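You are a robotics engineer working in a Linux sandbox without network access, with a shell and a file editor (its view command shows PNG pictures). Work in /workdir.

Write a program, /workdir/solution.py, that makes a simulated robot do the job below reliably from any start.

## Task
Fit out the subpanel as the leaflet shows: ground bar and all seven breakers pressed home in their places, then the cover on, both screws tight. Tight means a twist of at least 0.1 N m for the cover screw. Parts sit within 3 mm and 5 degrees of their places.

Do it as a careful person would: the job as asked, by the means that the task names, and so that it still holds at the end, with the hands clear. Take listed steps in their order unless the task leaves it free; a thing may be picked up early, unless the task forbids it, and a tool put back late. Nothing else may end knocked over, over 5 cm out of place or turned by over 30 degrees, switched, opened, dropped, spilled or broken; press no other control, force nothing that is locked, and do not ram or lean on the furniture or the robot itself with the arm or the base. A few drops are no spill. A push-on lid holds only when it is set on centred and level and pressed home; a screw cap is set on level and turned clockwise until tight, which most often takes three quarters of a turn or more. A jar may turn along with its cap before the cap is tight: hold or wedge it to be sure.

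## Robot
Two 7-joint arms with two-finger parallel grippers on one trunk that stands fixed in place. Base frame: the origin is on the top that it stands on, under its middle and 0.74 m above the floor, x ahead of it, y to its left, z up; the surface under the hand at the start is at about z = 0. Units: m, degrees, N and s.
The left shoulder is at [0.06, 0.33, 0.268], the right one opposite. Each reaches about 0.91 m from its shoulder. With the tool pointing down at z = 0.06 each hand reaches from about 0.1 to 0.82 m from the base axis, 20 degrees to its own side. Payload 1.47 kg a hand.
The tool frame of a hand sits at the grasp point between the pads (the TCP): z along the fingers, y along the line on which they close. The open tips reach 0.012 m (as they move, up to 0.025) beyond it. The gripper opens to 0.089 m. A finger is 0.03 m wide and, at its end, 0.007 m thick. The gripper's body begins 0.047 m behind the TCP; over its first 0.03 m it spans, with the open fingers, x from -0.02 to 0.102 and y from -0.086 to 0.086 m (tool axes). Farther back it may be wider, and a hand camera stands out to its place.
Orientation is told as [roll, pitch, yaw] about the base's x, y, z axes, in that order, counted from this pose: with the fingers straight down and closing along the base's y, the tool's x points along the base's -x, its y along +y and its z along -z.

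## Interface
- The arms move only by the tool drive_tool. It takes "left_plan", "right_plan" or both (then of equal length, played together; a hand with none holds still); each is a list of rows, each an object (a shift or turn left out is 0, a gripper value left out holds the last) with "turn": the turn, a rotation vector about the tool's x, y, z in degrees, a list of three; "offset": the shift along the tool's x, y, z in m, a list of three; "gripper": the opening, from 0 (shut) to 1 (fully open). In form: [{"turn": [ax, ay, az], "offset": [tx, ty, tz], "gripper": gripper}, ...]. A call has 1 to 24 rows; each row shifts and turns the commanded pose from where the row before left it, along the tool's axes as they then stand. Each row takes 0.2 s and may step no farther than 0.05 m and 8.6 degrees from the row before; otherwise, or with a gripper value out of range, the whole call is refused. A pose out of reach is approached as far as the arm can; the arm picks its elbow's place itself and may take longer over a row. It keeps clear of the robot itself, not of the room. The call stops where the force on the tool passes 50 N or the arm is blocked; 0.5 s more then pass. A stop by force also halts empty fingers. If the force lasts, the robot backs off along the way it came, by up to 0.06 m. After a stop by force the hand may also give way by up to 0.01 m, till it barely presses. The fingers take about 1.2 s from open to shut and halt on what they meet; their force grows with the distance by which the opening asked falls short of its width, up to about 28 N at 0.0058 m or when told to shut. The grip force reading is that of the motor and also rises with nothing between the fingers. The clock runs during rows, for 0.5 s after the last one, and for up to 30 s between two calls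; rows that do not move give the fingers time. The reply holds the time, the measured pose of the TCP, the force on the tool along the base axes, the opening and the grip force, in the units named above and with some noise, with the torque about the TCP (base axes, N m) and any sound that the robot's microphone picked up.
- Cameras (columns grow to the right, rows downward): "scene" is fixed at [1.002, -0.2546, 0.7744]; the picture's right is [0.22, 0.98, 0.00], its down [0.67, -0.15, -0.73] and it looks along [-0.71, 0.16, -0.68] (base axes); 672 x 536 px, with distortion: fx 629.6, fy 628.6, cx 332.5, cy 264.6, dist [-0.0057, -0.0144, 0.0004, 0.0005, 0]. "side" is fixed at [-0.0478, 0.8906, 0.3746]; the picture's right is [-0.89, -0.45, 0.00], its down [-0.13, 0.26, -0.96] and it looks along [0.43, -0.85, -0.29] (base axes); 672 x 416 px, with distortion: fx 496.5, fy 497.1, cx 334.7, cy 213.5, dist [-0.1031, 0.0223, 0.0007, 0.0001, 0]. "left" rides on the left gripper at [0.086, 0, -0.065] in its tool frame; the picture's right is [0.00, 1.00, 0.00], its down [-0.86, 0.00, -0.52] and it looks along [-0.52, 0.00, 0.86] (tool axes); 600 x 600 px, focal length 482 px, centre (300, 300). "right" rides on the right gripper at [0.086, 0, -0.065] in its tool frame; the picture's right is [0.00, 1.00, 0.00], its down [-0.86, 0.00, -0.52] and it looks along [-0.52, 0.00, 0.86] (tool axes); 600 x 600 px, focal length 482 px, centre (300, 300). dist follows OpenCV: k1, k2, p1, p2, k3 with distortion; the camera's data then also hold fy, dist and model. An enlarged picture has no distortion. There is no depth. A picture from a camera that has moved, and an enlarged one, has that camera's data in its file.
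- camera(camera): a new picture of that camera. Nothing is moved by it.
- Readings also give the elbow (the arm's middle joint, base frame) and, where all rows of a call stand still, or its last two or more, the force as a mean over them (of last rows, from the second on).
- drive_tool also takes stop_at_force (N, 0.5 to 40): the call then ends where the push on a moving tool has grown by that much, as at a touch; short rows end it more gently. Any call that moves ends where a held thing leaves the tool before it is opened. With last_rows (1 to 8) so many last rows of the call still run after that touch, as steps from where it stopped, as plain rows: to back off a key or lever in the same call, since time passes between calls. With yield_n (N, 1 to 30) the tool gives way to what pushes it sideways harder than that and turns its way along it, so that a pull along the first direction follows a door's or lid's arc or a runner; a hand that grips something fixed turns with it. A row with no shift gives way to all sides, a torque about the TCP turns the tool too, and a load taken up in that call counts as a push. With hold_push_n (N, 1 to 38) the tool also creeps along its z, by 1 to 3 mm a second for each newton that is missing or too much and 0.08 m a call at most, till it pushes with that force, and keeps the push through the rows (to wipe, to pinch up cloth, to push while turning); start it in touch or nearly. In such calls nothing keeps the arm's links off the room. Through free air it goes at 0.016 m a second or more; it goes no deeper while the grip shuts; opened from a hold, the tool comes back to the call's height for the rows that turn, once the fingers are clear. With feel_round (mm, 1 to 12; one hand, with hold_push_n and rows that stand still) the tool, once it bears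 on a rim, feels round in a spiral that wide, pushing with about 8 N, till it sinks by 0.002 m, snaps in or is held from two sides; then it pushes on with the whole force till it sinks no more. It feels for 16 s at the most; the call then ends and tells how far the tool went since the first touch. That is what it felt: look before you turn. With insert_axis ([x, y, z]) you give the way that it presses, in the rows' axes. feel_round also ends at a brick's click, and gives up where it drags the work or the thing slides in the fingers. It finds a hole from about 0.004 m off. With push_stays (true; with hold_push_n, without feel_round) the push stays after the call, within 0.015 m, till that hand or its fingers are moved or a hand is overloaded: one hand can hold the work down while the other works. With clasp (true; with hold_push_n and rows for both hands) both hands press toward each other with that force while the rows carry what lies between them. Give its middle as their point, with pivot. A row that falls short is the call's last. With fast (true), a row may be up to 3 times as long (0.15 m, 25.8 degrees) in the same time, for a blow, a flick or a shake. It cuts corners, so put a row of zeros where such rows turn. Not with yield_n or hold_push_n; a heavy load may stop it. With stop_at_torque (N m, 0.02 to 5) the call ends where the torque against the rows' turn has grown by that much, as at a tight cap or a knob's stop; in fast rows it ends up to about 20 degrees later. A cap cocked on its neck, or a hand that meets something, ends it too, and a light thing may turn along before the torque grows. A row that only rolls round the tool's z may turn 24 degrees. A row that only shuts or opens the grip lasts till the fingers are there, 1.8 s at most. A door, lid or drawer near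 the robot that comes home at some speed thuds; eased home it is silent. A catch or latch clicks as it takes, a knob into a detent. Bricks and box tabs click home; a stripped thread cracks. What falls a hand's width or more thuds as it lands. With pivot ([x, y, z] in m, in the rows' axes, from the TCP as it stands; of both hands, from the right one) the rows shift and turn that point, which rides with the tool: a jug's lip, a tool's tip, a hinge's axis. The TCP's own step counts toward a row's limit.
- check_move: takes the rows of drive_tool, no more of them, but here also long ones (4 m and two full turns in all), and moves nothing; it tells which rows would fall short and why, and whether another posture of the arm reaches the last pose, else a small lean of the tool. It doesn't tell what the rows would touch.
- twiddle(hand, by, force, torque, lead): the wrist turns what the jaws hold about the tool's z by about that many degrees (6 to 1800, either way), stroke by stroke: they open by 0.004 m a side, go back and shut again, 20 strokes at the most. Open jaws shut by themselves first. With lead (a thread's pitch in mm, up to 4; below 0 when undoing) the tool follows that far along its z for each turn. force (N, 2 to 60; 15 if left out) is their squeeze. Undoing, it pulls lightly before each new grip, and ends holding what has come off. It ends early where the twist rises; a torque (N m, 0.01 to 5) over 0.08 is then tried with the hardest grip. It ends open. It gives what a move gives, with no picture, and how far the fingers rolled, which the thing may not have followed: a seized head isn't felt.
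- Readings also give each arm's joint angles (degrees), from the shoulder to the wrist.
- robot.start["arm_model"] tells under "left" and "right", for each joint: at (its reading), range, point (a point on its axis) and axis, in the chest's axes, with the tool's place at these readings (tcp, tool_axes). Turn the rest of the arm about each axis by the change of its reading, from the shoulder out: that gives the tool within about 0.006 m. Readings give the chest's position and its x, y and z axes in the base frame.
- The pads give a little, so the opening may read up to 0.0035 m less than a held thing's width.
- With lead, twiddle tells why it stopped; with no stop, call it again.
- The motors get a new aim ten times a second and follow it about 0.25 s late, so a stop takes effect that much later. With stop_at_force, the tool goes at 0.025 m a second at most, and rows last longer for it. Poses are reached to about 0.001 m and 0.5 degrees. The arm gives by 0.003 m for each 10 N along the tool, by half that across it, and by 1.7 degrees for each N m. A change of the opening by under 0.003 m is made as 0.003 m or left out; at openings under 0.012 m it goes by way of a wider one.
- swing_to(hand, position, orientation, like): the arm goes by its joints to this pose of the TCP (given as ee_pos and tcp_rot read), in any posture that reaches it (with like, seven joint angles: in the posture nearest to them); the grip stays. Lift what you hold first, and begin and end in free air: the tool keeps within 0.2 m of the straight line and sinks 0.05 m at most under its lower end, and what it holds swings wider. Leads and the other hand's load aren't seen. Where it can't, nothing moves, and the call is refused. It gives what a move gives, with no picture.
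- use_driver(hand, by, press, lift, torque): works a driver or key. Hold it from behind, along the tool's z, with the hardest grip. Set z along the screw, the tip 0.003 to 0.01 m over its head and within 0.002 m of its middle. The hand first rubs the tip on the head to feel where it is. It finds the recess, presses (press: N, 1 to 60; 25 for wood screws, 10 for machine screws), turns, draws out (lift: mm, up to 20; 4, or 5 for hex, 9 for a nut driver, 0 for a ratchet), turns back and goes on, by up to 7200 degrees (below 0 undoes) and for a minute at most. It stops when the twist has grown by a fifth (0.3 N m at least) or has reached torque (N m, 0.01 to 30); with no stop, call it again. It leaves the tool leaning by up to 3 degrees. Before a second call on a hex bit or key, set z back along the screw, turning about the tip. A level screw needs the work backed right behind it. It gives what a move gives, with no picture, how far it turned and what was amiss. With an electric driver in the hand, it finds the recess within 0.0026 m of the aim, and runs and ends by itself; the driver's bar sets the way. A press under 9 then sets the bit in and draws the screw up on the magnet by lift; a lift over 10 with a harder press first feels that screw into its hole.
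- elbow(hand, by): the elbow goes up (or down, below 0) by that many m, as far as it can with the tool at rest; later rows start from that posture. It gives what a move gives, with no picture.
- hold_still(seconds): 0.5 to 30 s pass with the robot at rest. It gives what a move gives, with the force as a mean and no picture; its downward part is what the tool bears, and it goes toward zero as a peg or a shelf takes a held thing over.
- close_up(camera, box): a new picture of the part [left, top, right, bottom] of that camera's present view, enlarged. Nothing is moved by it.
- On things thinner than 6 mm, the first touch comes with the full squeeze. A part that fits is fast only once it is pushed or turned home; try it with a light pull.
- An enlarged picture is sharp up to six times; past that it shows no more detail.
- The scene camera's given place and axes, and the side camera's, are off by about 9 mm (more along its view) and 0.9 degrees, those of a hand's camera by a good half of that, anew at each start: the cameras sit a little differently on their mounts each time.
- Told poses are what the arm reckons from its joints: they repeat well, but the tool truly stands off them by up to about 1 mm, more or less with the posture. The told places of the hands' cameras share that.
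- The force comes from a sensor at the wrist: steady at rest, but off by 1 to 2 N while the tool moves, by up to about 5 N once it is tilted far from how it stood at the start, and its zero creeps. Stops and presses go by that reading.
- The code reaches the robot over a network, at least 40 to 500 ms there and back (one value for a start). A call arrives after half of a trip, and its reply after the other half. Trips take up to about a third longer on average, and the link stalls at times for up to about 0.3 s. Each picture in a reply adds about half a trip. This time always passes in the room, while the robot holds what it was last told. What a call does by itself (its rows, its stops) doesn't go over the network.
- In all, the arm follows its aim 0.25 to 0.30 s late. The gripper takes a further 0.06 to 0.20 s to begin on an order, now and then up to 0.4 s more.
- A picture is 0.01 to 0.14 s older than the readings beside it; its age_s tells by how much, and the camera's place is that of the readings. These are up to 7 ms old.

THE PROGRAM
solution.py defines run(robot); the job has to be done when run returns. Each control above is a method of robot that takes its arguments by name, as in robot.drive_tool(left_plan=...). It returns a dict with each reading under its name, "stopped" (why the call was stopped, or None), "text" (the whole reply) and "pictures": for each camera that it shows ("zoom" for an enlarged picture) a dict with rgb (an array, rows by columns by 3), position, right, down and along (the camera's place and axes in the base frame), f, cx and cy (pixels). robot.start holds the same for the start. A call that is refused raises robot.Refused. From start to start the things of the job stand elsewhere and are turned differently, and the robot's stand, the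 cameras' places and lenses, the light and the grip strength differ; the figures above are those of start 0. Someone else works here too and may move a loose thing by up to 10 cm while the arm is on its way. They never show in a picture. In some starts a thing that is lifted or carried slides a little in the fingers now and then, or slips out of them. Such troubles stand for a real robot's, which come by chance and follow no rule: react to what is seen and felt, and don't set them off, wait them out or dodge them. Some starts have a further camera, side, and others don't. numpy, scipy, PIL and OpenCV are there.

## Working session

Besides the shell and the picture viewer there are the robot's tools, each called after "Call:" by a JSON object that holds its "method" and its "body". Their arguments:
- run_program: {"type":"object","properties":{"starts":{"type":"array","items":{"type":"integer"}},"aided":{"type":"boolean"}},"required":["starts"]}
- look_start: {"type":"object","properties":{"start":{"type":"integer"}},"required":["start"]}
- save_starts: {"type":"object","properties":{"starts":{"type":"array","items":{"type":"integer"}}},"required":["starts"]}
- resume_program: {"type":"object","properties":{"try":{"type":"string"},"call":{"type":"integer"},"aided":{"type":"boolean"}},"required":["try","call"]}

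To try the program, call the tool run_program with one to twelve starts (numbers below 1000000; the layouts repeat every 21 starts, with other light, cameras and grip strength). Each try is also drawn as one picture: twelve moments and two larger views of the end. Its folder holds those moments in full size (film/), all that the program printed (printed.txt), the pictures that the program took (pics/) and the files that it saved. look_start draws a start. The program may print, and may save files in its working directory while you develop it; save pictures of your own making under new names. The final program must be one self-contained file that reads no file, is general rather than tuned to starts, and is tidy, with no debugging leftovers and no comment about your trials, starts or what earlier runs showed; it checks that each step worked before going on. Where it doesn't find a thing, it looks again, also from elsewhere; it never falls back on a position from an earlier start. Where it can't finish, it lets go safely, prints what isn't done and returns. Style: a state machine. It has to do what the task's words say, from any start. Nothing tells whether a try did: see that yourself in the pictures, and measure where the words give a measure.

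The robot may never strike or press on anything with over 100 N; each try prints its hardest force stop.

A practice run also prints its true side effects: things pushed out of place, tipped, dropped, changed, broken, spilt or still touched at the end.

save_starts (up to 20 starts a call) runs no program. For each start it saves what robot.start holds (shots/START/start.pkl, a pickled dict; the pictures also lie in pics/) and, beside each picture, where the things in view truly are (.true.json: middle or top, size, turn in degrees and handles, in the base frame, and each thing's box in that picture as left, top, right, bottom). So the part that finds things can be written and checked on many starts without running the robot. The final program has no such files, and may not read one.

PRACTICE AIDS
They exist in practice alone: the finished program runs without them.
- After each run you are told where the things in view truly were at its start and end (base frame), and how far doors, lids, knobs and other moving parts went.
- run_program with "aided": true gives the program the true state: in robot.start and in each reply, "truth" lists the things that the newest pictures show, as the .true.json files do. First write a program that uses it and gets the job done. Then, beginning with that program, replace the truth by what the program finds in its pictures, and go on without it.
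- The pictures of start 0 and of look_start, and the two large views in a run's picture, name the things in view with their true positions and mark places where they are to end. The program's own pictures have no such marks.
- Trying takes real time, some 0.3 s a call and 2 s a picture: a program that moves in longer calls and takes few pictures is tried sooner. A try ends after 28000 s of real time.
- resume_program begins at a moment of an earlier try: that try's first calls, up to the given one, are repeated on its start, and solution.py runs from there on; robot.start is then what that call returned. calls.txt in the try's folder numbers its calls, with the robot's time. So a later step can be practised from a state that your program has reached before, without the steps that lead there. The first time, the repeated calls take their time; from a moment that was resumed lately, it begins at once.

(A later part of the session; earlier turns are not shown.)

```bash
cd /workdir; ls; ls dev dev/src; wc -l dev/src/*.py; cat dev/build.sh
```

```text
dev
pics
runs
shots
solution.py
start0
v
dev:
__pycache__
b1.py
b2.py
b3.py
b4.py
ba.py
base.py
build.sh
c1.py
cr.py
d1.py
d2.py
d3.py
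d4.py
d5.py
d6.py
data.py
dims.py
dr.pkl
e1.py
e10.py
e11.py
e12.py
e13.py
e14.py
e15.py
e2.py
e3.py
e4.py
e5.py
e6.py
e7.py
e8.py
e9.py
ed.py
exp.py
fake.py
g1.py
g2.py
g3.py
g4.py
h1.py
h2.py
h3.py
lg.sh
lib.py
mont.py
mv.py
s1.py
s2.py
s3.py
s4.py
s5.py
s6.py
s7.py
s8.py
s9.py
sd.py
show.py
snap.py
src
src_bak_ctx10
src_bak_ctx7
src_bak_run029
src_bak_run039
st.py
state3.pkl
t_bar_cover.py
t_collect.py
t_finger.py
t_reach.py
t_screw_hand.py
t_track.py
tp.pkl
trace.py
tri.py
tv.py
v1.py
v10.py
v11.py
v2.py
v3.py
v4.py
v5.py
v6.py
v7.py
v8.py
v9.py
w1.py
w10.py
w11.py
w2.py
w3.py
w4.py
w5.py
w6.py
w7.py
w8.py
w9.py
x1.py
x2.py
x3.py
xs.py

dev/src:
10_geometry.py
20_shapes.py
30_arm.py
40_shot.py
41_thing.py
42_search.py
43_hunt.py
45_world.py
48_grasps.py
50_hand.py
55_mover.py
56_worker.py
58_plans.py
59_survey.py
60_job.py
   157 dev/src/10_geometry.py
   316 dev/src/20_shapes.py
   117 dev/src/30_arm.py
   220 dev/src/40_shot.py
    32 dev/src/41_thing.py
   211 dev/src/42_search.py
   269 dev/src/43_hunt.py
    69 dev/src/45_world.py
   159 dev/src/48_grasps.py
   118 dev/src/50_hand.py
   174 dev/src/55_mover.py
   147 dev/src/56_worker.py
   151 dev/src/58_plans.py
    82 dev/src/59_survey.py
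   635 dev/src/60_job.py
  2857 total
#!/bin/bash
# build.sh            -> final file;  build.sh "dict(...)" -> traced dev file
cd /workdir/dev
cat src/*.py > ../solution.py
if [ -n "$1" ]; then echo "DEV=$1" >> ../solution.py; cat trace.py $2 >> ../solution.py; fi
python -m pyflakes ../solution.py 2>/dev/null; python -c "import ast;ast.parse(open('/workdir/solution.py').read())"
```

```bash
cd /workdir; sed -n 1,420p dev/src/60_job.py
```

```text
# ------------------------------------------------------------------------------------------------
# The job, as a state machine
# ------------------------------------------------------------------------------------------------

class Step(NamedTuple):
    kind: str
    goal: str
    action: str             # the state that does it, once the part is held above its seat
    seat: np.ndarray        # in the panel's frame
    clear: float = 0.018    # the height above the seat at which the part touches nothing yet
    yaws: tuple = (0,)      # the turns in which it fits
    entry: np.ndarray = np.eye(4)       # how it is offered to the seat, if not straight
    holds: Holds = None     # the grasps for this step, if not the part's usual ones


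def slot(number):
    return shift(0, 0.098 - (number - 1) * SLOT_PITCH, 0.012)


PIN_HEIGHT, BAR_LEAN, SCREW_LENGTH = 0.008, 16, 0.02
ANY_YAW = tuple(range(0, 360, 45))
SCREWS = list(zip(("near", "far"), BOSSES))
STEPS = [Step("bar", "ground bar on its holder", "seat_bar", shift(-0.062, 0, 0.030), 0.01, (0, 180),
              shift(z=PIN_HEIGHT) @ turn("y", BAR_LEAN)),
         Step("red", "red breaker in slots 1 and 2", "seat_breaker", slot(1.5)),
         *(Step(colour, f"{colour} breaker in slot {number}", "seat_breaker", slot(number))
           for number, colour in enumerate(("yellow", "yellow", "blue", "green", "yellow", "blue"), 3)),
         Step("cover", "cover on the box", "seat_cover", shift(z=RIM_HEIGHT), 0.03),
         *(Step("screw", f"{which} screw in its hole", "seat_screw", shift(*at, 0.04), 0.028, ANY_YAW) for which, at in SCREWS),
         *(Step("driver", f"{which} screw tight", "find_tip", shift(*at, 0.06), 0.022, ANY_YAW) for which, at in SCREWS)]

ASIDE = [(0, 0), (0, 0), (0.8, 0), (-0.8, 0), (0, 0.8), (0, -0.8), (1.6, 0), (-1.6, 0),
         (1, 1), (-1, -1), (1, -1), (-1, 1), (2.4, 0), (-2.4, 0)]      # mm along the tool's x and y
HOLES = np.c_[BOSSES, (0, 0)]
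STROKE, TWIST = 290, 0.2        # degrees that the wrist turns at a time, and N m at which a screw is tight for sure
WHOLE_BENCH = np.array([(0.1, -0.75), (0.62, 0.75)])
CLOSE_LOOKS = {"cover": (0.38, None, 0.16), "screw": (0.2, 0.09, 0.03), "driver": (0.28, None, 0.16)}     # distance, span, reach
STANDING = spread(1.5, 1.5, 1, 0.15, 0.15, 0.3)


class Job:
    """Each state is a method that does one step, checks it and gives the next state.

    find_panel -> survey -> calibrate -> choose
    choose -> inspect or (search ->) examine -> pick -> regrip ... -> carry -> seat_... -> check -> choose
    With the screwdriver: ... carry -> tighten -> choose, and at last ... carry -> put_back -> check_driver -> finish

    regrip may lead to set_down, and a check to press_home, shift_cover or examine.
    A Setback in any state leads to recover, and too many of them within one step to give_up.
    """

    def __init__(self, robot):
        self.link = Link(robot)
        self.hands = [Worker(self.link, "left"), Worker(self.link, "right")]
        self.world = World([hand.arm.shoulder for hand in self.hands])
        for hand, partner in zip(self.hands, self.hands[::-1]):
            hand.world, hand.partner = self.world, partner
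        self.fitters = []           # the hands that reach the panel
        self.steps = list(STEPS)
        self.resume = self.find_panel
        self.setbacks = self.handovers = self.touch_ups = 0
        self.due = 0                # the count of snaps at which the present part is home
        self.overview = self.target = self.clutter = self.handling = self.seating = self.last_seen = None
        self.let_go_at = self.correction = None
        self.bore, self.heights = None, []      # the present screw's axis, and the tip's height on it after each stroke
        self.misfit = np.eye(4)     # how the present part sits off its seat
        self.missed, self.mistaken = [], []     # grasps that were tried, and places where a part was thought to lie

    def run(self):
        state = self.find_panel
        while state:
            try:
                state = state()
            except Setback as setback:
                print(f"Setback: {setback}.")
                self.setbacks += 1
                state = self.recover if self.setbacks <= 14 else self.give_up

    @property
    def step(self):
        return self.steps[0]

    @property
    def holder(self):
        return next((hand for hand in self.hands if hand.load), None)

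    def view(self, target, away, hands, **options):
        """Bring one of these hands' cameras to a view of the target, from farther off if need be."""
        hand = view_of(hands, target, away, **options)
        if not hand:
            raise Setback("there is no place to look from")
        return hand

    # ---- Getting to know the bench

    def find_panel(self):
        world, shots, shape = self.world, [], SHAPES["panel"]
        blockers = Solids(world.blockers())
        for y in (0.2, -0.15, 0.0, 0.45, -0.45):
            hand = go_and_see([self.hands[y < 0]], (0.33 + 0.01 * (self.setbacks % 5), y, 0), 0.45)
            shots += [hand.look()] if hand else []
            for _, *middle, _ in match_outline(OUTLINES["panel"], shots, WHOLE_BENCH, blockers, 2) if hand else ():
                away = {hand: np.linalg.norm(middle - hand.arm.shoulder[:2]) for hand in self.hands}
                self.fitters = [hand for hand in self.hands if away[hand] < max(0.66, min(away.values()) + MM)]
                shot = self.view((*middle, 0), 0.42, self.fitters).look()
                for _, x, y, yaw in match_outline(OUTLINES["panel"], [shot], middle + np.array([[-0.06], [0.06]]), blockers, 1):
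                    T, share = max((panel_as_seen(shape.resting("+z", x, y, yaw + way), shot, world.blockers())
                                    for way in (0, 180)), key=lambda found: found[1])
                    if share > 0.75:
                        world.panel, self.resume = Thing("panel", shape.settled(T)), self.survey
                        return self.survey
        raise Setback("the panel is not in sight")

    def survey(self):
        world = self.world
        self.overview = self.overview or Survey(world, self.fitters, world.panel.middle + (0.15, 0, 0))
        behind = world.panel.middle[:2] + np.array([(0.09, -0.15), (0.32, 0.15)])
        while self.overview.extend():
            world.leaflet = None
            found = search("leaflet", self.overview.shots, behind, world.blockers())
            world.leaflet = found[0] if found else None
        if world.leaflet is None:
            self.overview = None
            raise Setback("the leaflet is not in sight")
        self.resume = self.calibrate
        return self.calibrate

    def calibrate(self):
        world, panels = self.world, []
        for hand in self.fitters:
            hand.mount = CAMERA_MOUNT.copy()
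            shots = views_of_panel(hand)
            T, share = world.panel.T, 0.0
            for _ in range(3):
                if len(shots) >= 3 and share < 0.9:
                    T, share = calibrate(hand, T, shots, world.blockers(without=world.panel))
            if share < 0.8:
                raise Setback(f"the {hand.name} camera could not be set by the panel")
            panels.append(T)
        world.panel.T = between(panels[0], panels[-1], 0.5)
        for kind in ("cover", *BREAKERS, "bar", "block", "screw"):
            self.take_stock(kind, self.overview.shots, world.work_area())
        self.resume = self.choose
        return self.choose

    def missing(self, kind):
        wanted = 1 if kind in ("block", "driver") else sum(step.kind == kind for step in self.steps)
        return wanted - len(self.world.all_of(kind))

    def take_stock(self, kind, shots, area):
        """Add the things of this kind that the pictures show, as far as some are missing."""
        if self.missing(kind) > 0:
            self.world.loose += search(kind, shots, area, self.world.blockers() + self.mistaken, self.missing(kind))

    def confirm(self, thing, shot):
        """Whether the picture shows the thing about as it lay. If so, its pose is brought up to date."""
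        others = self.world.blockers(without=thing)
        T, share = best_fit(thing.shape, thing.shape.lookalikes(thing.T), [shot], others)
        if share < LEAST_SHARE.get(thing.kind, 0.6):
            return False
        thing.T = T
        thing.settle([shot], others)
        return True

    def look_about(self, shot):
        """Bring what is known of the target's surroundings up to date."""
        world, near = self.world, self.target.middle
        neighbours = [thing for thing in world.loose if thing is not self.target and thing.kind not in ("screw", "block")
                      and np.linalg.norm(thing.middle - near) < 0.14]
        gone = [thing for thing in neighbours
                if shot.sees(apply(thing.T, corners_of(thing.shape.bounds)), Solids(world.blockers(without=thing))).mean() > 0.7
                and not self.confirm(thing, shot)]
        world.loose = [thing for thing in world.loose if thing not in gone]
        for thing in gone:
            self.take_stock(thing.kind, [shot], thing.middle[:2] + [[-0.14], [0.14]])
        self.clutter = clutter_near(near, shot, world.blockers())

    # ---- Getting hold of a part

    def choose(self):
        """Take a part that has just been lost, or one that lies in the way, or else the handiest."""
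        if not self.steps:
            return self.finish
        kind = self.step.kind
        things = self.world.all_of(kind)
        self.handling = Handling(self.step, self.hands, self.fitters)
        if self.holder:
            return self.regrip
        if not things or (self.missing(kind) > 0 and self.last_seen is not None):
            return self.search
        things = [thing for thing in things if self.world.over_panel(thing.middle)] or things
        self.target = min(things, key=lambda thing: min((plan.cost for plan in self.pick_plans(thing, [])), default=np.inf))
        return self.examine if self.setbacks or kind == "screw" else self.inspect

    def pick_plans(self, thing, clutter, makeshift=False):
        """The ways to pick the thing up; those like one that has failed come last."""
        grasps = makeshift_grasps(thing.kind) if makeshift else self.handling.holds.final + self.handling.holds.others
        plans = [plan for hand in self.fitters for plan in ways_to_pick(hand, thing, grasps, clutter, self.handling)]
        return [plan._replace(cost=plan.cost + 1.5 * sum(distance(T, thing.T @ plan.grasp.G) < 0.012
                                                         and angle_between(T, thing.T @ plan.grasp.G) < 12
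                                                         for T in self.missed)) for plan in plans]

    def search(self):
        """Look over the bench piece by piece, beginning where the part was last seen."""
        world, kind = self.world, self.step.kind
        if kind == "driver" and self.last_seen is None:
            self.last_seen = orange_spot(self.overview.shots, world.work_area(), Solids(world.blockers()))
        places, self.last_seen = world.patches(self.last_seen), None
        for place in places:
            shots = views_round(self.fitters, place, 0.45 if kind == "cover" else 0.33)
            thing = world.hunt(kind, shots, place, PATCH, more=self.mistaken).find() if shots else None
            found = [thing] if thing else search(kind, shots, place[:2] + [[-PATCH], [PATCH]],
                                                 world.blockers() + self.mistaken) if shots else []
            if found:
                self.target = found[0]
                world.loose.append(self.target)
                return self.examine
        self.mistaken = []
        raise Setback(f"no {NAMES.get(kind, kind)} is in sight")

    def inspect(self):
        """One close look at a part that lies on the bench."""
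        shot = self.view(self.target.middle, 0.36 if self.target.kind == "cover" else 0.23, self.fitters).look()
        if not self.confirm(self.target, shot):
            return self.examine
        self.look_about(shot)
        return self.pick

    def examine(self):
        """Close looks from several sides at a part that is small, or that may lie in any way."""
        thing, world = self.target, self.world
        away, span, reach = CLOSE_LOOKS.get(thing.kind, (0.23, None, 0.1))
        shots = views_round(self.fitters, thing.middle, away, span)
        found = world.hunt(thing.kind, shots, thing.middle, reach, without=thing).find() if shots else None
        if not found:
            world.loose.remove(thing)
            self.last_seen = thing.middle
            self.mistaken.append(thing.solid)
            raise Setback(f"the {thing.name} is not where it was seen")
        thing.T, thing.trust = found.T, found.trust
        state = thing.kind in ("bar", *BREAKERS) and self.verdict(world.panel.T @ self.step.seat, 0.014, 8)
        if state:
            world.loose.remove(thing)
            return state
        self.look_about(shots[-1].hand.look())
        return self.pick

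    def pick(self):
        thing, world = self.target, self.world
        plans = self.pick_plans(thing, self.clutter)
        if all(plan.cost > 9 for plan in plans):
            plans += self.pick_plans(thing, self.clutter, makeshift=True)
        _, hand, grasp, posture, _ = cheapest(plans, f"pick up the {thing.name}")
        self.missed.append(thing.T @ grasp.G)
        hand.grip(grasp.opening)
        hand.travel(posture)
        shot = hand.look_at(thing)
        if thing.kind == "screw":
            T = world.hunt(thing.kind, [shot], thing.middle, 0.02, without=thing).polish(thing.T, FLAT)
        else:
            T, share = fit(thing.shape, thing.T, [shot], others=world.blockers(without=thing))
            T = T if share > 0.45 else None
        if T is None or distance(T, thing.T) > 5 * MM or angle_between(T, thing.T) > 8:
            raise Setback(f"the {thing.name} does not lie as it did")
        thing.T = T
        hand.close_in(above(T @ grasp.G, HOVER), T @ grasp.G)
        hand.close_on(thing, grasp)
        world.loose.remove(thing)
        if thing.kind == "driver" and self.steps[-1].action != "put_back":
            holds = Holds(thing.shape, [grasp], self.handling.holds.others)
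            self.steps.append(Step("driver", "screwdriver back in its place", "put_back", inverse(world.panel.T) @ T, holds=holds))
        self.last_seen, self.handovers, self.touch_ups, self.due = thing.middle, 0, 0, self.link.snaps + 1
        hand.way_out = raised(hand.tool, HOVER + 0.02)
        hand.back_out()
        return self.regrip

    def regrip(self):
        """Pass the part from hand to hand until it is held as it has to be fitted."""
        giver, taker = self.holder, self.holder.partner
        thing = giver.load
        if thing.kind != self.step.kind:
            return self.set_down
        if giver in self.fitters:
            if not giver.measure_grasp():
                return self.set_down
            if self.handling.holds.is_final(giver.grasp) and ways_to_seat(giver, self.step, [giver.grasp]):
                return self.carry
        grasps, _ = self.handling.onward(giver, giver.grasp)
        if not grasps or self.handovers > 6:
            return self.set_down
        self.handovers += 1
        posture, plan = plan_meeting(giver, taker, grasps)
        grasp, planned = plan.grasp, giver.grasp.G
        taker.grip(grasp.opening)
        giver.travel(posture)
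        taker.travel(plan.posture, meeting=True)
        if not [viewer for viewer in (giver, taker) if viewer in self.fitters and giver.measure_grasp(viewer)]:
            return self.set_down
        if angle_between(planned, giver.grasp.G) > 15 or not beside(giver.grasp, [grasp], 1 * MM):
            return self.regrip
        taker.close_in(giver.held @ grasp.G @ shift(z=-HOVER), giver.held @ grasp.G)
        taker.close_on(thing, grasp)
        taker.way_out, giver.way_out = None, giver.tool @ shift(z=-HOVER)
        giver.let_go()
        return self.regrip

    def set_down(self):
        """Lay the load down in the open, where it can be picked up in a better way."""
        hand = self.holder
        thing = hand.load
        for target, posture in places_to_set_down(hand)[:6]:
            hand.travel(posture)
            place = apply(target @ inverse(hand.grasp.G), thing.shape.middle)
            litter = clutter_near(place, hand.look(), self.world.blockers() + [(hand.held, thing.shape.boxes)])
            if Solids([(np.eye(4), litter)]).gap_to_points(place) > thing.shape.radius + 0.025:
                hand.way_out = raised(target, HOVER + 0.02)
                hand.feel(raised(target, 4 * MM))
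                hand.feel(raised(target, -1 * MM), 2.0, 1 * MM)
                self.world.loose.append(hand.let_go())
                thing.T, self.last_seen = thing.shape.settled(thing.T), place
                return self.choose
        raise Setback(f"there is no room to set the {thing.name} down")

    # ---- Fitting a part

    def panel_in(self, shots, thing):
        """The panel's pose as these pictures show it. Errors of arm and camera are then the same for the thing."""
        panel = self.world.panel
        return fit(panel.shape, panel.T, shots, STANDING, radii=NEAR, others=[thing.solid])[0]

    def aim(self):
        """Look at the load and at its seat. Gives the tool's pose that seats it."""
        hand = self.seating.hand
        thing, shot = hand.load, hand.measure_grasp()
        if not shot or not self.handling.holds.is_final(hand.grasp):
            raise Setback(f"the {thing.name} has shifted in the {hand.name} hand")
        panel = self.world.panel.T if thing.kind == "cover" else self.panel_in([shot], thing)     # the cover hides it
        return panel @ self.seating.seat @ hand.grasp.G

    def carry(self):
        """Bring the part right above its seat."""
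        hand, step = self.holder, self.step
        self.seating = cheapest(ways_to_seat(hand, step, [hand.grasp]), f"reach the place of the {hand.load.name}")
        hand.travel(self.seating.posture)
        target = self.aim()
        hand.close_in(raised(target, APPROACH), raised(target, step.clear))
        return getattr(self, step.action)

    def thread(self, target, start, end, force, slack):
        """Feel the part into its seat, from `start` to `end` (mm from the seat, in the panel's axes).

        After a touch it is offered a little aside, most of all along the camera's view, where its place is least sure.
        """
        hand = self.seating.hand
        for aside in ASIDE:
            over, down = (shift(*(self.world.panel.T[:3, :3] @ way + target[:3, :2] @ aside * (1, 1, 0)) * MM) @ target
                          for way in (start, end))
            hand.adjust(over)
            if hand.feel(down, force, 1.5 * MM) < slack * MM:
                return
            if not hand.still_holds():
                break
        raise Setback(f"the {hand.load.name} does not go in")

    def release(self):
        """Let the part go at its seat. From here on, a setback leads to the check."""
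        hand = self.seating.hand
        checks = {"cover": self.check_cover, "screw": self.check_screw, "driver": self.check_driver}
        self.resume = checks.get(self.step.kind, self.check)
        self.let_go_at, self.last_seen = hand.tool, hand.held[:3, 3]
        hand.let_go()
        return self.resume

    def seat_breaker(self):
        self.thread(self.aim(), (0, 0, 17), (0, 0, 0), 5.0, 4.5)
        self.seating.hand.press(self.due)
        return self.release()

    def seat_bar(self):
        """Thread it onto its pins, leaning away from the wall, and let it slide down."""
        hand, up = self.seating.hand, turn("y", BAR_LEAN / 2)[:3, 2]
        target = self.aim()
        self.thread(target, 3 * up, -4.5 * up, 5.0, 3)
        if angle_between(self.aim(), target) > 2:
            raise Setback("the ground bar has caught on a pin")
        hand.grasp = hand.grasp._replace(play=4 * MM)
        return self.release()

    def sound(self):
        """Touch the cover beside the hole with the load's tip, as one picture doesn't tell how far away that is.

        Gives the seat's pose.
        """
        hand, target = self.seating.hand, self.aim()
        seat = target @ inverse(hand.grasp.G)
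        inward = shift(*self.world.panel.T[:3, 0] * -0.014 * np.sign(self.step.seat[0, 3]))
        beside_hole, touching = (inward @ raised(target, height) for height in (self.step.clear, COVER_HEIGHT - self.step.seat[2, 3]))
        hand.adjust(beside_hole, 1 * MM)
        hand.adjust(raised(touching, 6 * MM), 1 * MM)
        hand.feel(raised(touching, -7 * MM), 2.5, 1 * MM)
        early = hand.tool[2, 3] - touching[2, 3]
        hand.adjust(beside_hole, 2 * MM)
        if abs(early) > 5.5 * MM:
            raise Setback(f"the {hand.load.name} is not held as it seems")
        ray = hand.held[:3, 3] - (hand.tool @ hand.mount)[:3, 3]
        hand.held = shift(*-ray * early / ray[2]) @ hand.held
        return seat

    def seat_screw(self):
        """Stand it in its hole."""
        seat = self.sound()
        self.resume = self.check_screw      # it may drop into the hole by itself
        self.thread(seat @ self.seating.hand.grasp.G, (0, 0, 22), (0, 0, 9), 3.0, 5)
        return self.release()

    def seat_cover(self):
        target = self.aim()
        self.thread(target, (0, 0, 20), (0, 0, -1), 7.0, 4.5)
        self.seating.hand.steady(shift(z=self.seating.hand.tool[2, 3] - target[2, 3]) @ target, HOLES, 0.5 * MM)
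        return self.release()
```

```bash
cd /workdir; sed -n 420,640p dev/src/60_job.py
```

```text
        return self.release()

    def check_cover(self):
        """See whether its holes lie over the bores. If they are a little off, it is shifted on the rim."""
        thing, world = self.target, self.world
        seat = world.panel.T @ self.step.seat
        holes = apply(seat, HOLES)
        hand = self.view(seat[:3, 3], 0.34, [self.seating.hand], wanted=holes)
        thing.T, share = fit(thing.shape, seat, [hand.look()], radii=(16, *WIDE), others=[world.panel.solid])
        if share < 0.5 or hole_error(thing.T, seat) > 4 * MM:
            return self.look_closer(seat)
        shots = [hand.look(hole, 0.05) for hole in holes]
        thing.T = fit(thing.shape, thing.T, shots, radii=NEAR)[0]
        seat = self.panel_in(shots, thing) @ self.step.seat
        if hole_error(thing.T, seat) > (0.8 + 0.1 * self.touch_ups) * MM:
            self.correction = seat @ inverse(thing.T)
            return self.shift_cover
        self.misfit = inverse(seat) @ thing.T
        return self.tick_off

    def shift_cover(self):
        """Take the cover by its knob just as it was let go, and move it over."""
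        _, hand, grasp, posture, _ = self.seating
        self.touch_ups += 1
        hand.grip(grasp.opening)
        hand.travel(posture)
        hand.close_in(raised(self.let_go_at, APPROACH), self.let_go_at)
        off = (inverse(self.let_go_at) @ hand.tool)[:3, 3] * (1, 0, 1)      # across the knob, the fingers centre it
        end = self.correction @ self.let_go_at @ shift(*off)
        hand.close_on(self.target, grasp)
        hand.adjust(end, 2 * MM)
        hand.steady(end, HOLES, 0.45 * MM)
        return self.release()

    def reach_down(self, place, yaws, height, what):
        """The best plan to point straight down at a place, from this height above it. Its `seat` is the tool's pose there."""
        targets, plans = np.array([place @ turn("z", yaw) @ DOWN for yaw in yaws]), []
        for hand in self.fitters:
            postures, costs = hand.postures(raised(targets, height), hand.room(floor=0), targets)
            plans += [Plan(cost + 0.3 * q[6] ** 2, hand, None, q, target) for cost, target, q in zip(costs, targets, postures)]
        return cheapest(plans, what)

    def press_home(self):
        """Press a part that lies on its seat with the shut fingers, clear of wall and toggle."""
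        top = self.world.panel.T @ self.step.seat @ (shift(0.006, 0, 0.0175) if self.step.kind == "bar" else shift(0.014, 0, 0.060))
        self.resume, self.touch_ups = self.check, self.touch_ups + 1
        self.seating = self.reach_down(raised(top, tip_reach(0)), (0, 180), APPROACH, f"press the {self.target.name} home")
        _, hand, _, posture, target = self.seating
        hand.grip(0)
        hand.travel(posture)
        hand.close_in(raised(target, APPROACH), raised(target, 0.02))
        hand.feel(raised(target, -1 * MM), 4.0, 1.5 * MM)
        hand.press(self.due)
        hand.back_out()
        return self.check

    def check(self):
        """Look whether the part sits where it should."""
        hand, thing, step, world = self.seating.hand, self.target, self.step, self.world
        thing.T = world.panel.T @ step.seat
        hand.grip(0.05)
        if step.kind == "bar":
            self.view(thing.middle, 0.22, [hand])
        shot = hand.look()
        panel = self.panel_in([shot], thing)
        seat = panel @ step.seat
        others = [(panel, world.panel.shape.boxes)]
        thing.T, share = fit(thing.shape, seat, [shot], spread(3, 3, 2, 2, 2, 3), others=others)
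        seen = share + 0.3 * thing.shape.evidence(shot, thing.T, others) > 0.65
        return (seen and self.verdict(seat, 3 * MM, 4)) or self.look_closer(seat)

    def verdict(self, seat, height, angle):
        """The next state for a part that lies on its seat, within this height and angle. None if it doesn't."""
        thing, step = self.target, self.step
        off = min((inverse(seat @ turn("z", yaw)) @ thing.T for yaw in step.yaws), key=lambda T: angle_between(T, np.eye(4)))
        *aside, high = apply(off, thing.shape.middle) - thing.shape.middle
        if np.hypot(*aside) > 3 * MM or high > height or angle_between(off, np.eye(4)) > angle:
            return None
        if high < 2.5 * MM and (self.link.snaps >= self.due or self.touch_ups >= 2):
            return self.tick_off
        return self.press_home if self.touch_ups < 2 else None

    def look_closer(self, expected):
        """The part is not seen on its seat, so it counts as loose again."""
        self.target.T, self.resume = expected, self.choose
        self.world.loose.append(self.target)
        raise Setback(f"the pictures don't show the {self.step.goal}")

    def height_of_screw(self, step):
        screw = Thing("screw", raised(self.world.panel.T @ step.seat, 3 * MM))
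        shots = views_round(self.fitters, apply(screw.T, (0, 0, SCREW_LENGTH)), 0.2, 0.09)
        if not shots:
            raise Setback("there is no place to look from")
        return screw_height(shots, [(self.panel_in([shot], screw), self.world.panel.shape.boxes) for shot in shots], step.seat)

    def check_screw(self):
        if self.height_of_screw(self.step) is None:
            self.resume = self.choose
            raise Setback(f"the pictures don't show the {self.step.goal}")
        return self.tick_off

    def tick_off(self):
        step, panel = self.steps.pop(0), self.world.panel
        if step.kind not in ("screw", "driver"):
            panel.shape = panel.shape.joined(self.target.shape, step.seat @ self.misfit)
        print(f"Done: {step.goal}.")
        self.resume, self.setbacks, self.missed, self.mistaken, self.last_seen = self.choose, 0, [], [], None
        self.due, self.touch_ups, self.handovers, self.misfit = self.link.snaps + 1, 0, 0, np.eye(4)
        return self.choose

    # ---- Working with the screwdriver

    def find_tip(self):
        """Find the tip by touch and by a close look, and bring it over the screw."""
        hand = self.seating.hand
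        hand.partner.park()
        self.bore, self.heights = self.sound(), []
        shot = hand.look(hand.held[:3, 3], 0.04)
        T, share = fit(hand.load.shape, hand.held, [shot], spread(0.01, 0.01, 0.01, 0.7, 0.7, 0.01), hand.tool)
        aside = np.array(ASIDE[self.setbacks % len(ASIDE)]) * MM
        hand.held = (T if share > 0.4 else hand.held) @ shift(*aside)
        hand.adjust(hand.upright_at(self.bore, self.step.clear), 1 * MM)
        return self.stroke

    def stroke(self):
        """Wind the wrist back, feel the tip into the recess and turn. The tip's height tells how the screw goes down."""
        hand, bore, heights = self.seating.hand, self.bore, self.heights
        clear = heights[-1] + 6.5 * MM if heights else 0.015
        hand.adjust(hand.upright_at(bore, clear), 1 * MM)
        hand.spin(bore, clear, np.degrees(hand.q[6]) - STROKE / 2, 22, fast=True)
        hand.adjust(hand.upright_at(bore, clear), 1 * MM)
        if hand.feel(hand.upright_at(bore, -4 * MM), 3.0, 1 * MM) < 1.2 * MM:
            self.steps.insert(0, next(step for step in STEPS if step.kind == "screw" and distance(step.seat, self.step.seat) < 0.03))
            raise Setback("the screw is not in its hole")
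        stopped = self.drive_screw(STROKE, 8)
        heights.append(hand.held[2, 3] - bore[2, 3])
        if stopped:
            return self.check_twist
        if len(heights) > 2 and heights[-3] - heights[-1] < 0.7 * MM:
            raise Setback("the screw does not go down")
        return self.stroke

    def drive_screw(self, degrees, step):
        """Press and turn. Gives whether the twist has ended the turn."""
        hand = self.seating.hand
        stopped = hand.spin(self.bore, hand.held[2, 3] - self.bore[2, 3], degrees, step, hold_push_n=10.0, stop_at_torque=TWIST)
        if stopped and "torque" not in stopped:
            raise Setback(f"the screwdriver was stopped: {stopped}")
        return bool(stopped)

    def check_twist(self):
        """The screw is tight if it is down on the cover and bears the twist once more."""
        if not self.drive_screw(20, 2):
            return self.stroke
        if abs(self.heights[-1]) > 2 * MM:
            raise Setback("the screw is tight, but it does not seem to be down")
        self.seating.hand.back_out()
        return self.tick_off

    def put_back(self):
        hand, target = self.seating.hand, self.aim()
        hand.adjust(raised(target, 8 * MM), 1 * MM)
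        if hand.feel(raised(target, -1 * MM), 2.5, 1 * MM) > 7 * MM:
            raise Setback("something lies in the screwdriver's place")
        return self.release()

    def check_driver(self):
        thing = self.target
        thing.T = self.world.panel.T @ self.step.seat
        if not self.confirm(thing, self.view(thing.middle, 0.28, self.fitters).look()):
            return self.look_closer(thing.T)
        self.world.loose.append(thing)
        return self.tick_off

    # ---- Ending, and what to do after a setback

    def finish(self):
        for hand in self.hands:
            hand.park()
        print("The subpanel is fitted out.")

    def recover(self):
        """Get the hands out of close quarters, and find out what they still hold."""
        for hand in self.hands:
            if hand.load and not hand.still_holds():
                self.last_seen = hand.held[:3, 3]
                hand.load = hand.grasp = None
        if all(hand.load for hand in self.hands):
            next(hand for hand in self.hands if hand.way_out is not None).let_go()
        for hand in self.hands:
            hand.back_out()
        return self.regrip if self.holder else self.resume

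    def give_up(self):
        """Put down what is still held, clear the hands and tell what is left to do."""
        with contextlib.suppress(Setback):
            self.recover()
            if self.holder:
                self.set_down()
        for hand in self.hands:
            with contextlib.suppress(Setback):
                if hand.load:
                    hand.way_out = hand.tool
                    hand.feel(raised(hand.tool, -hand.tool[2, 3]), 3.0)
                    hand.let_go()
                hand.park()
        for step in self.steps:
            print(f"Not done: {step.goal}.")


def hole_error(T, seat):
    return np.abs(apply(inverse(seat) @ T, HOLES) - HOLES)[:, :2].max()


def run(robot):
    Job(robot).run()
```

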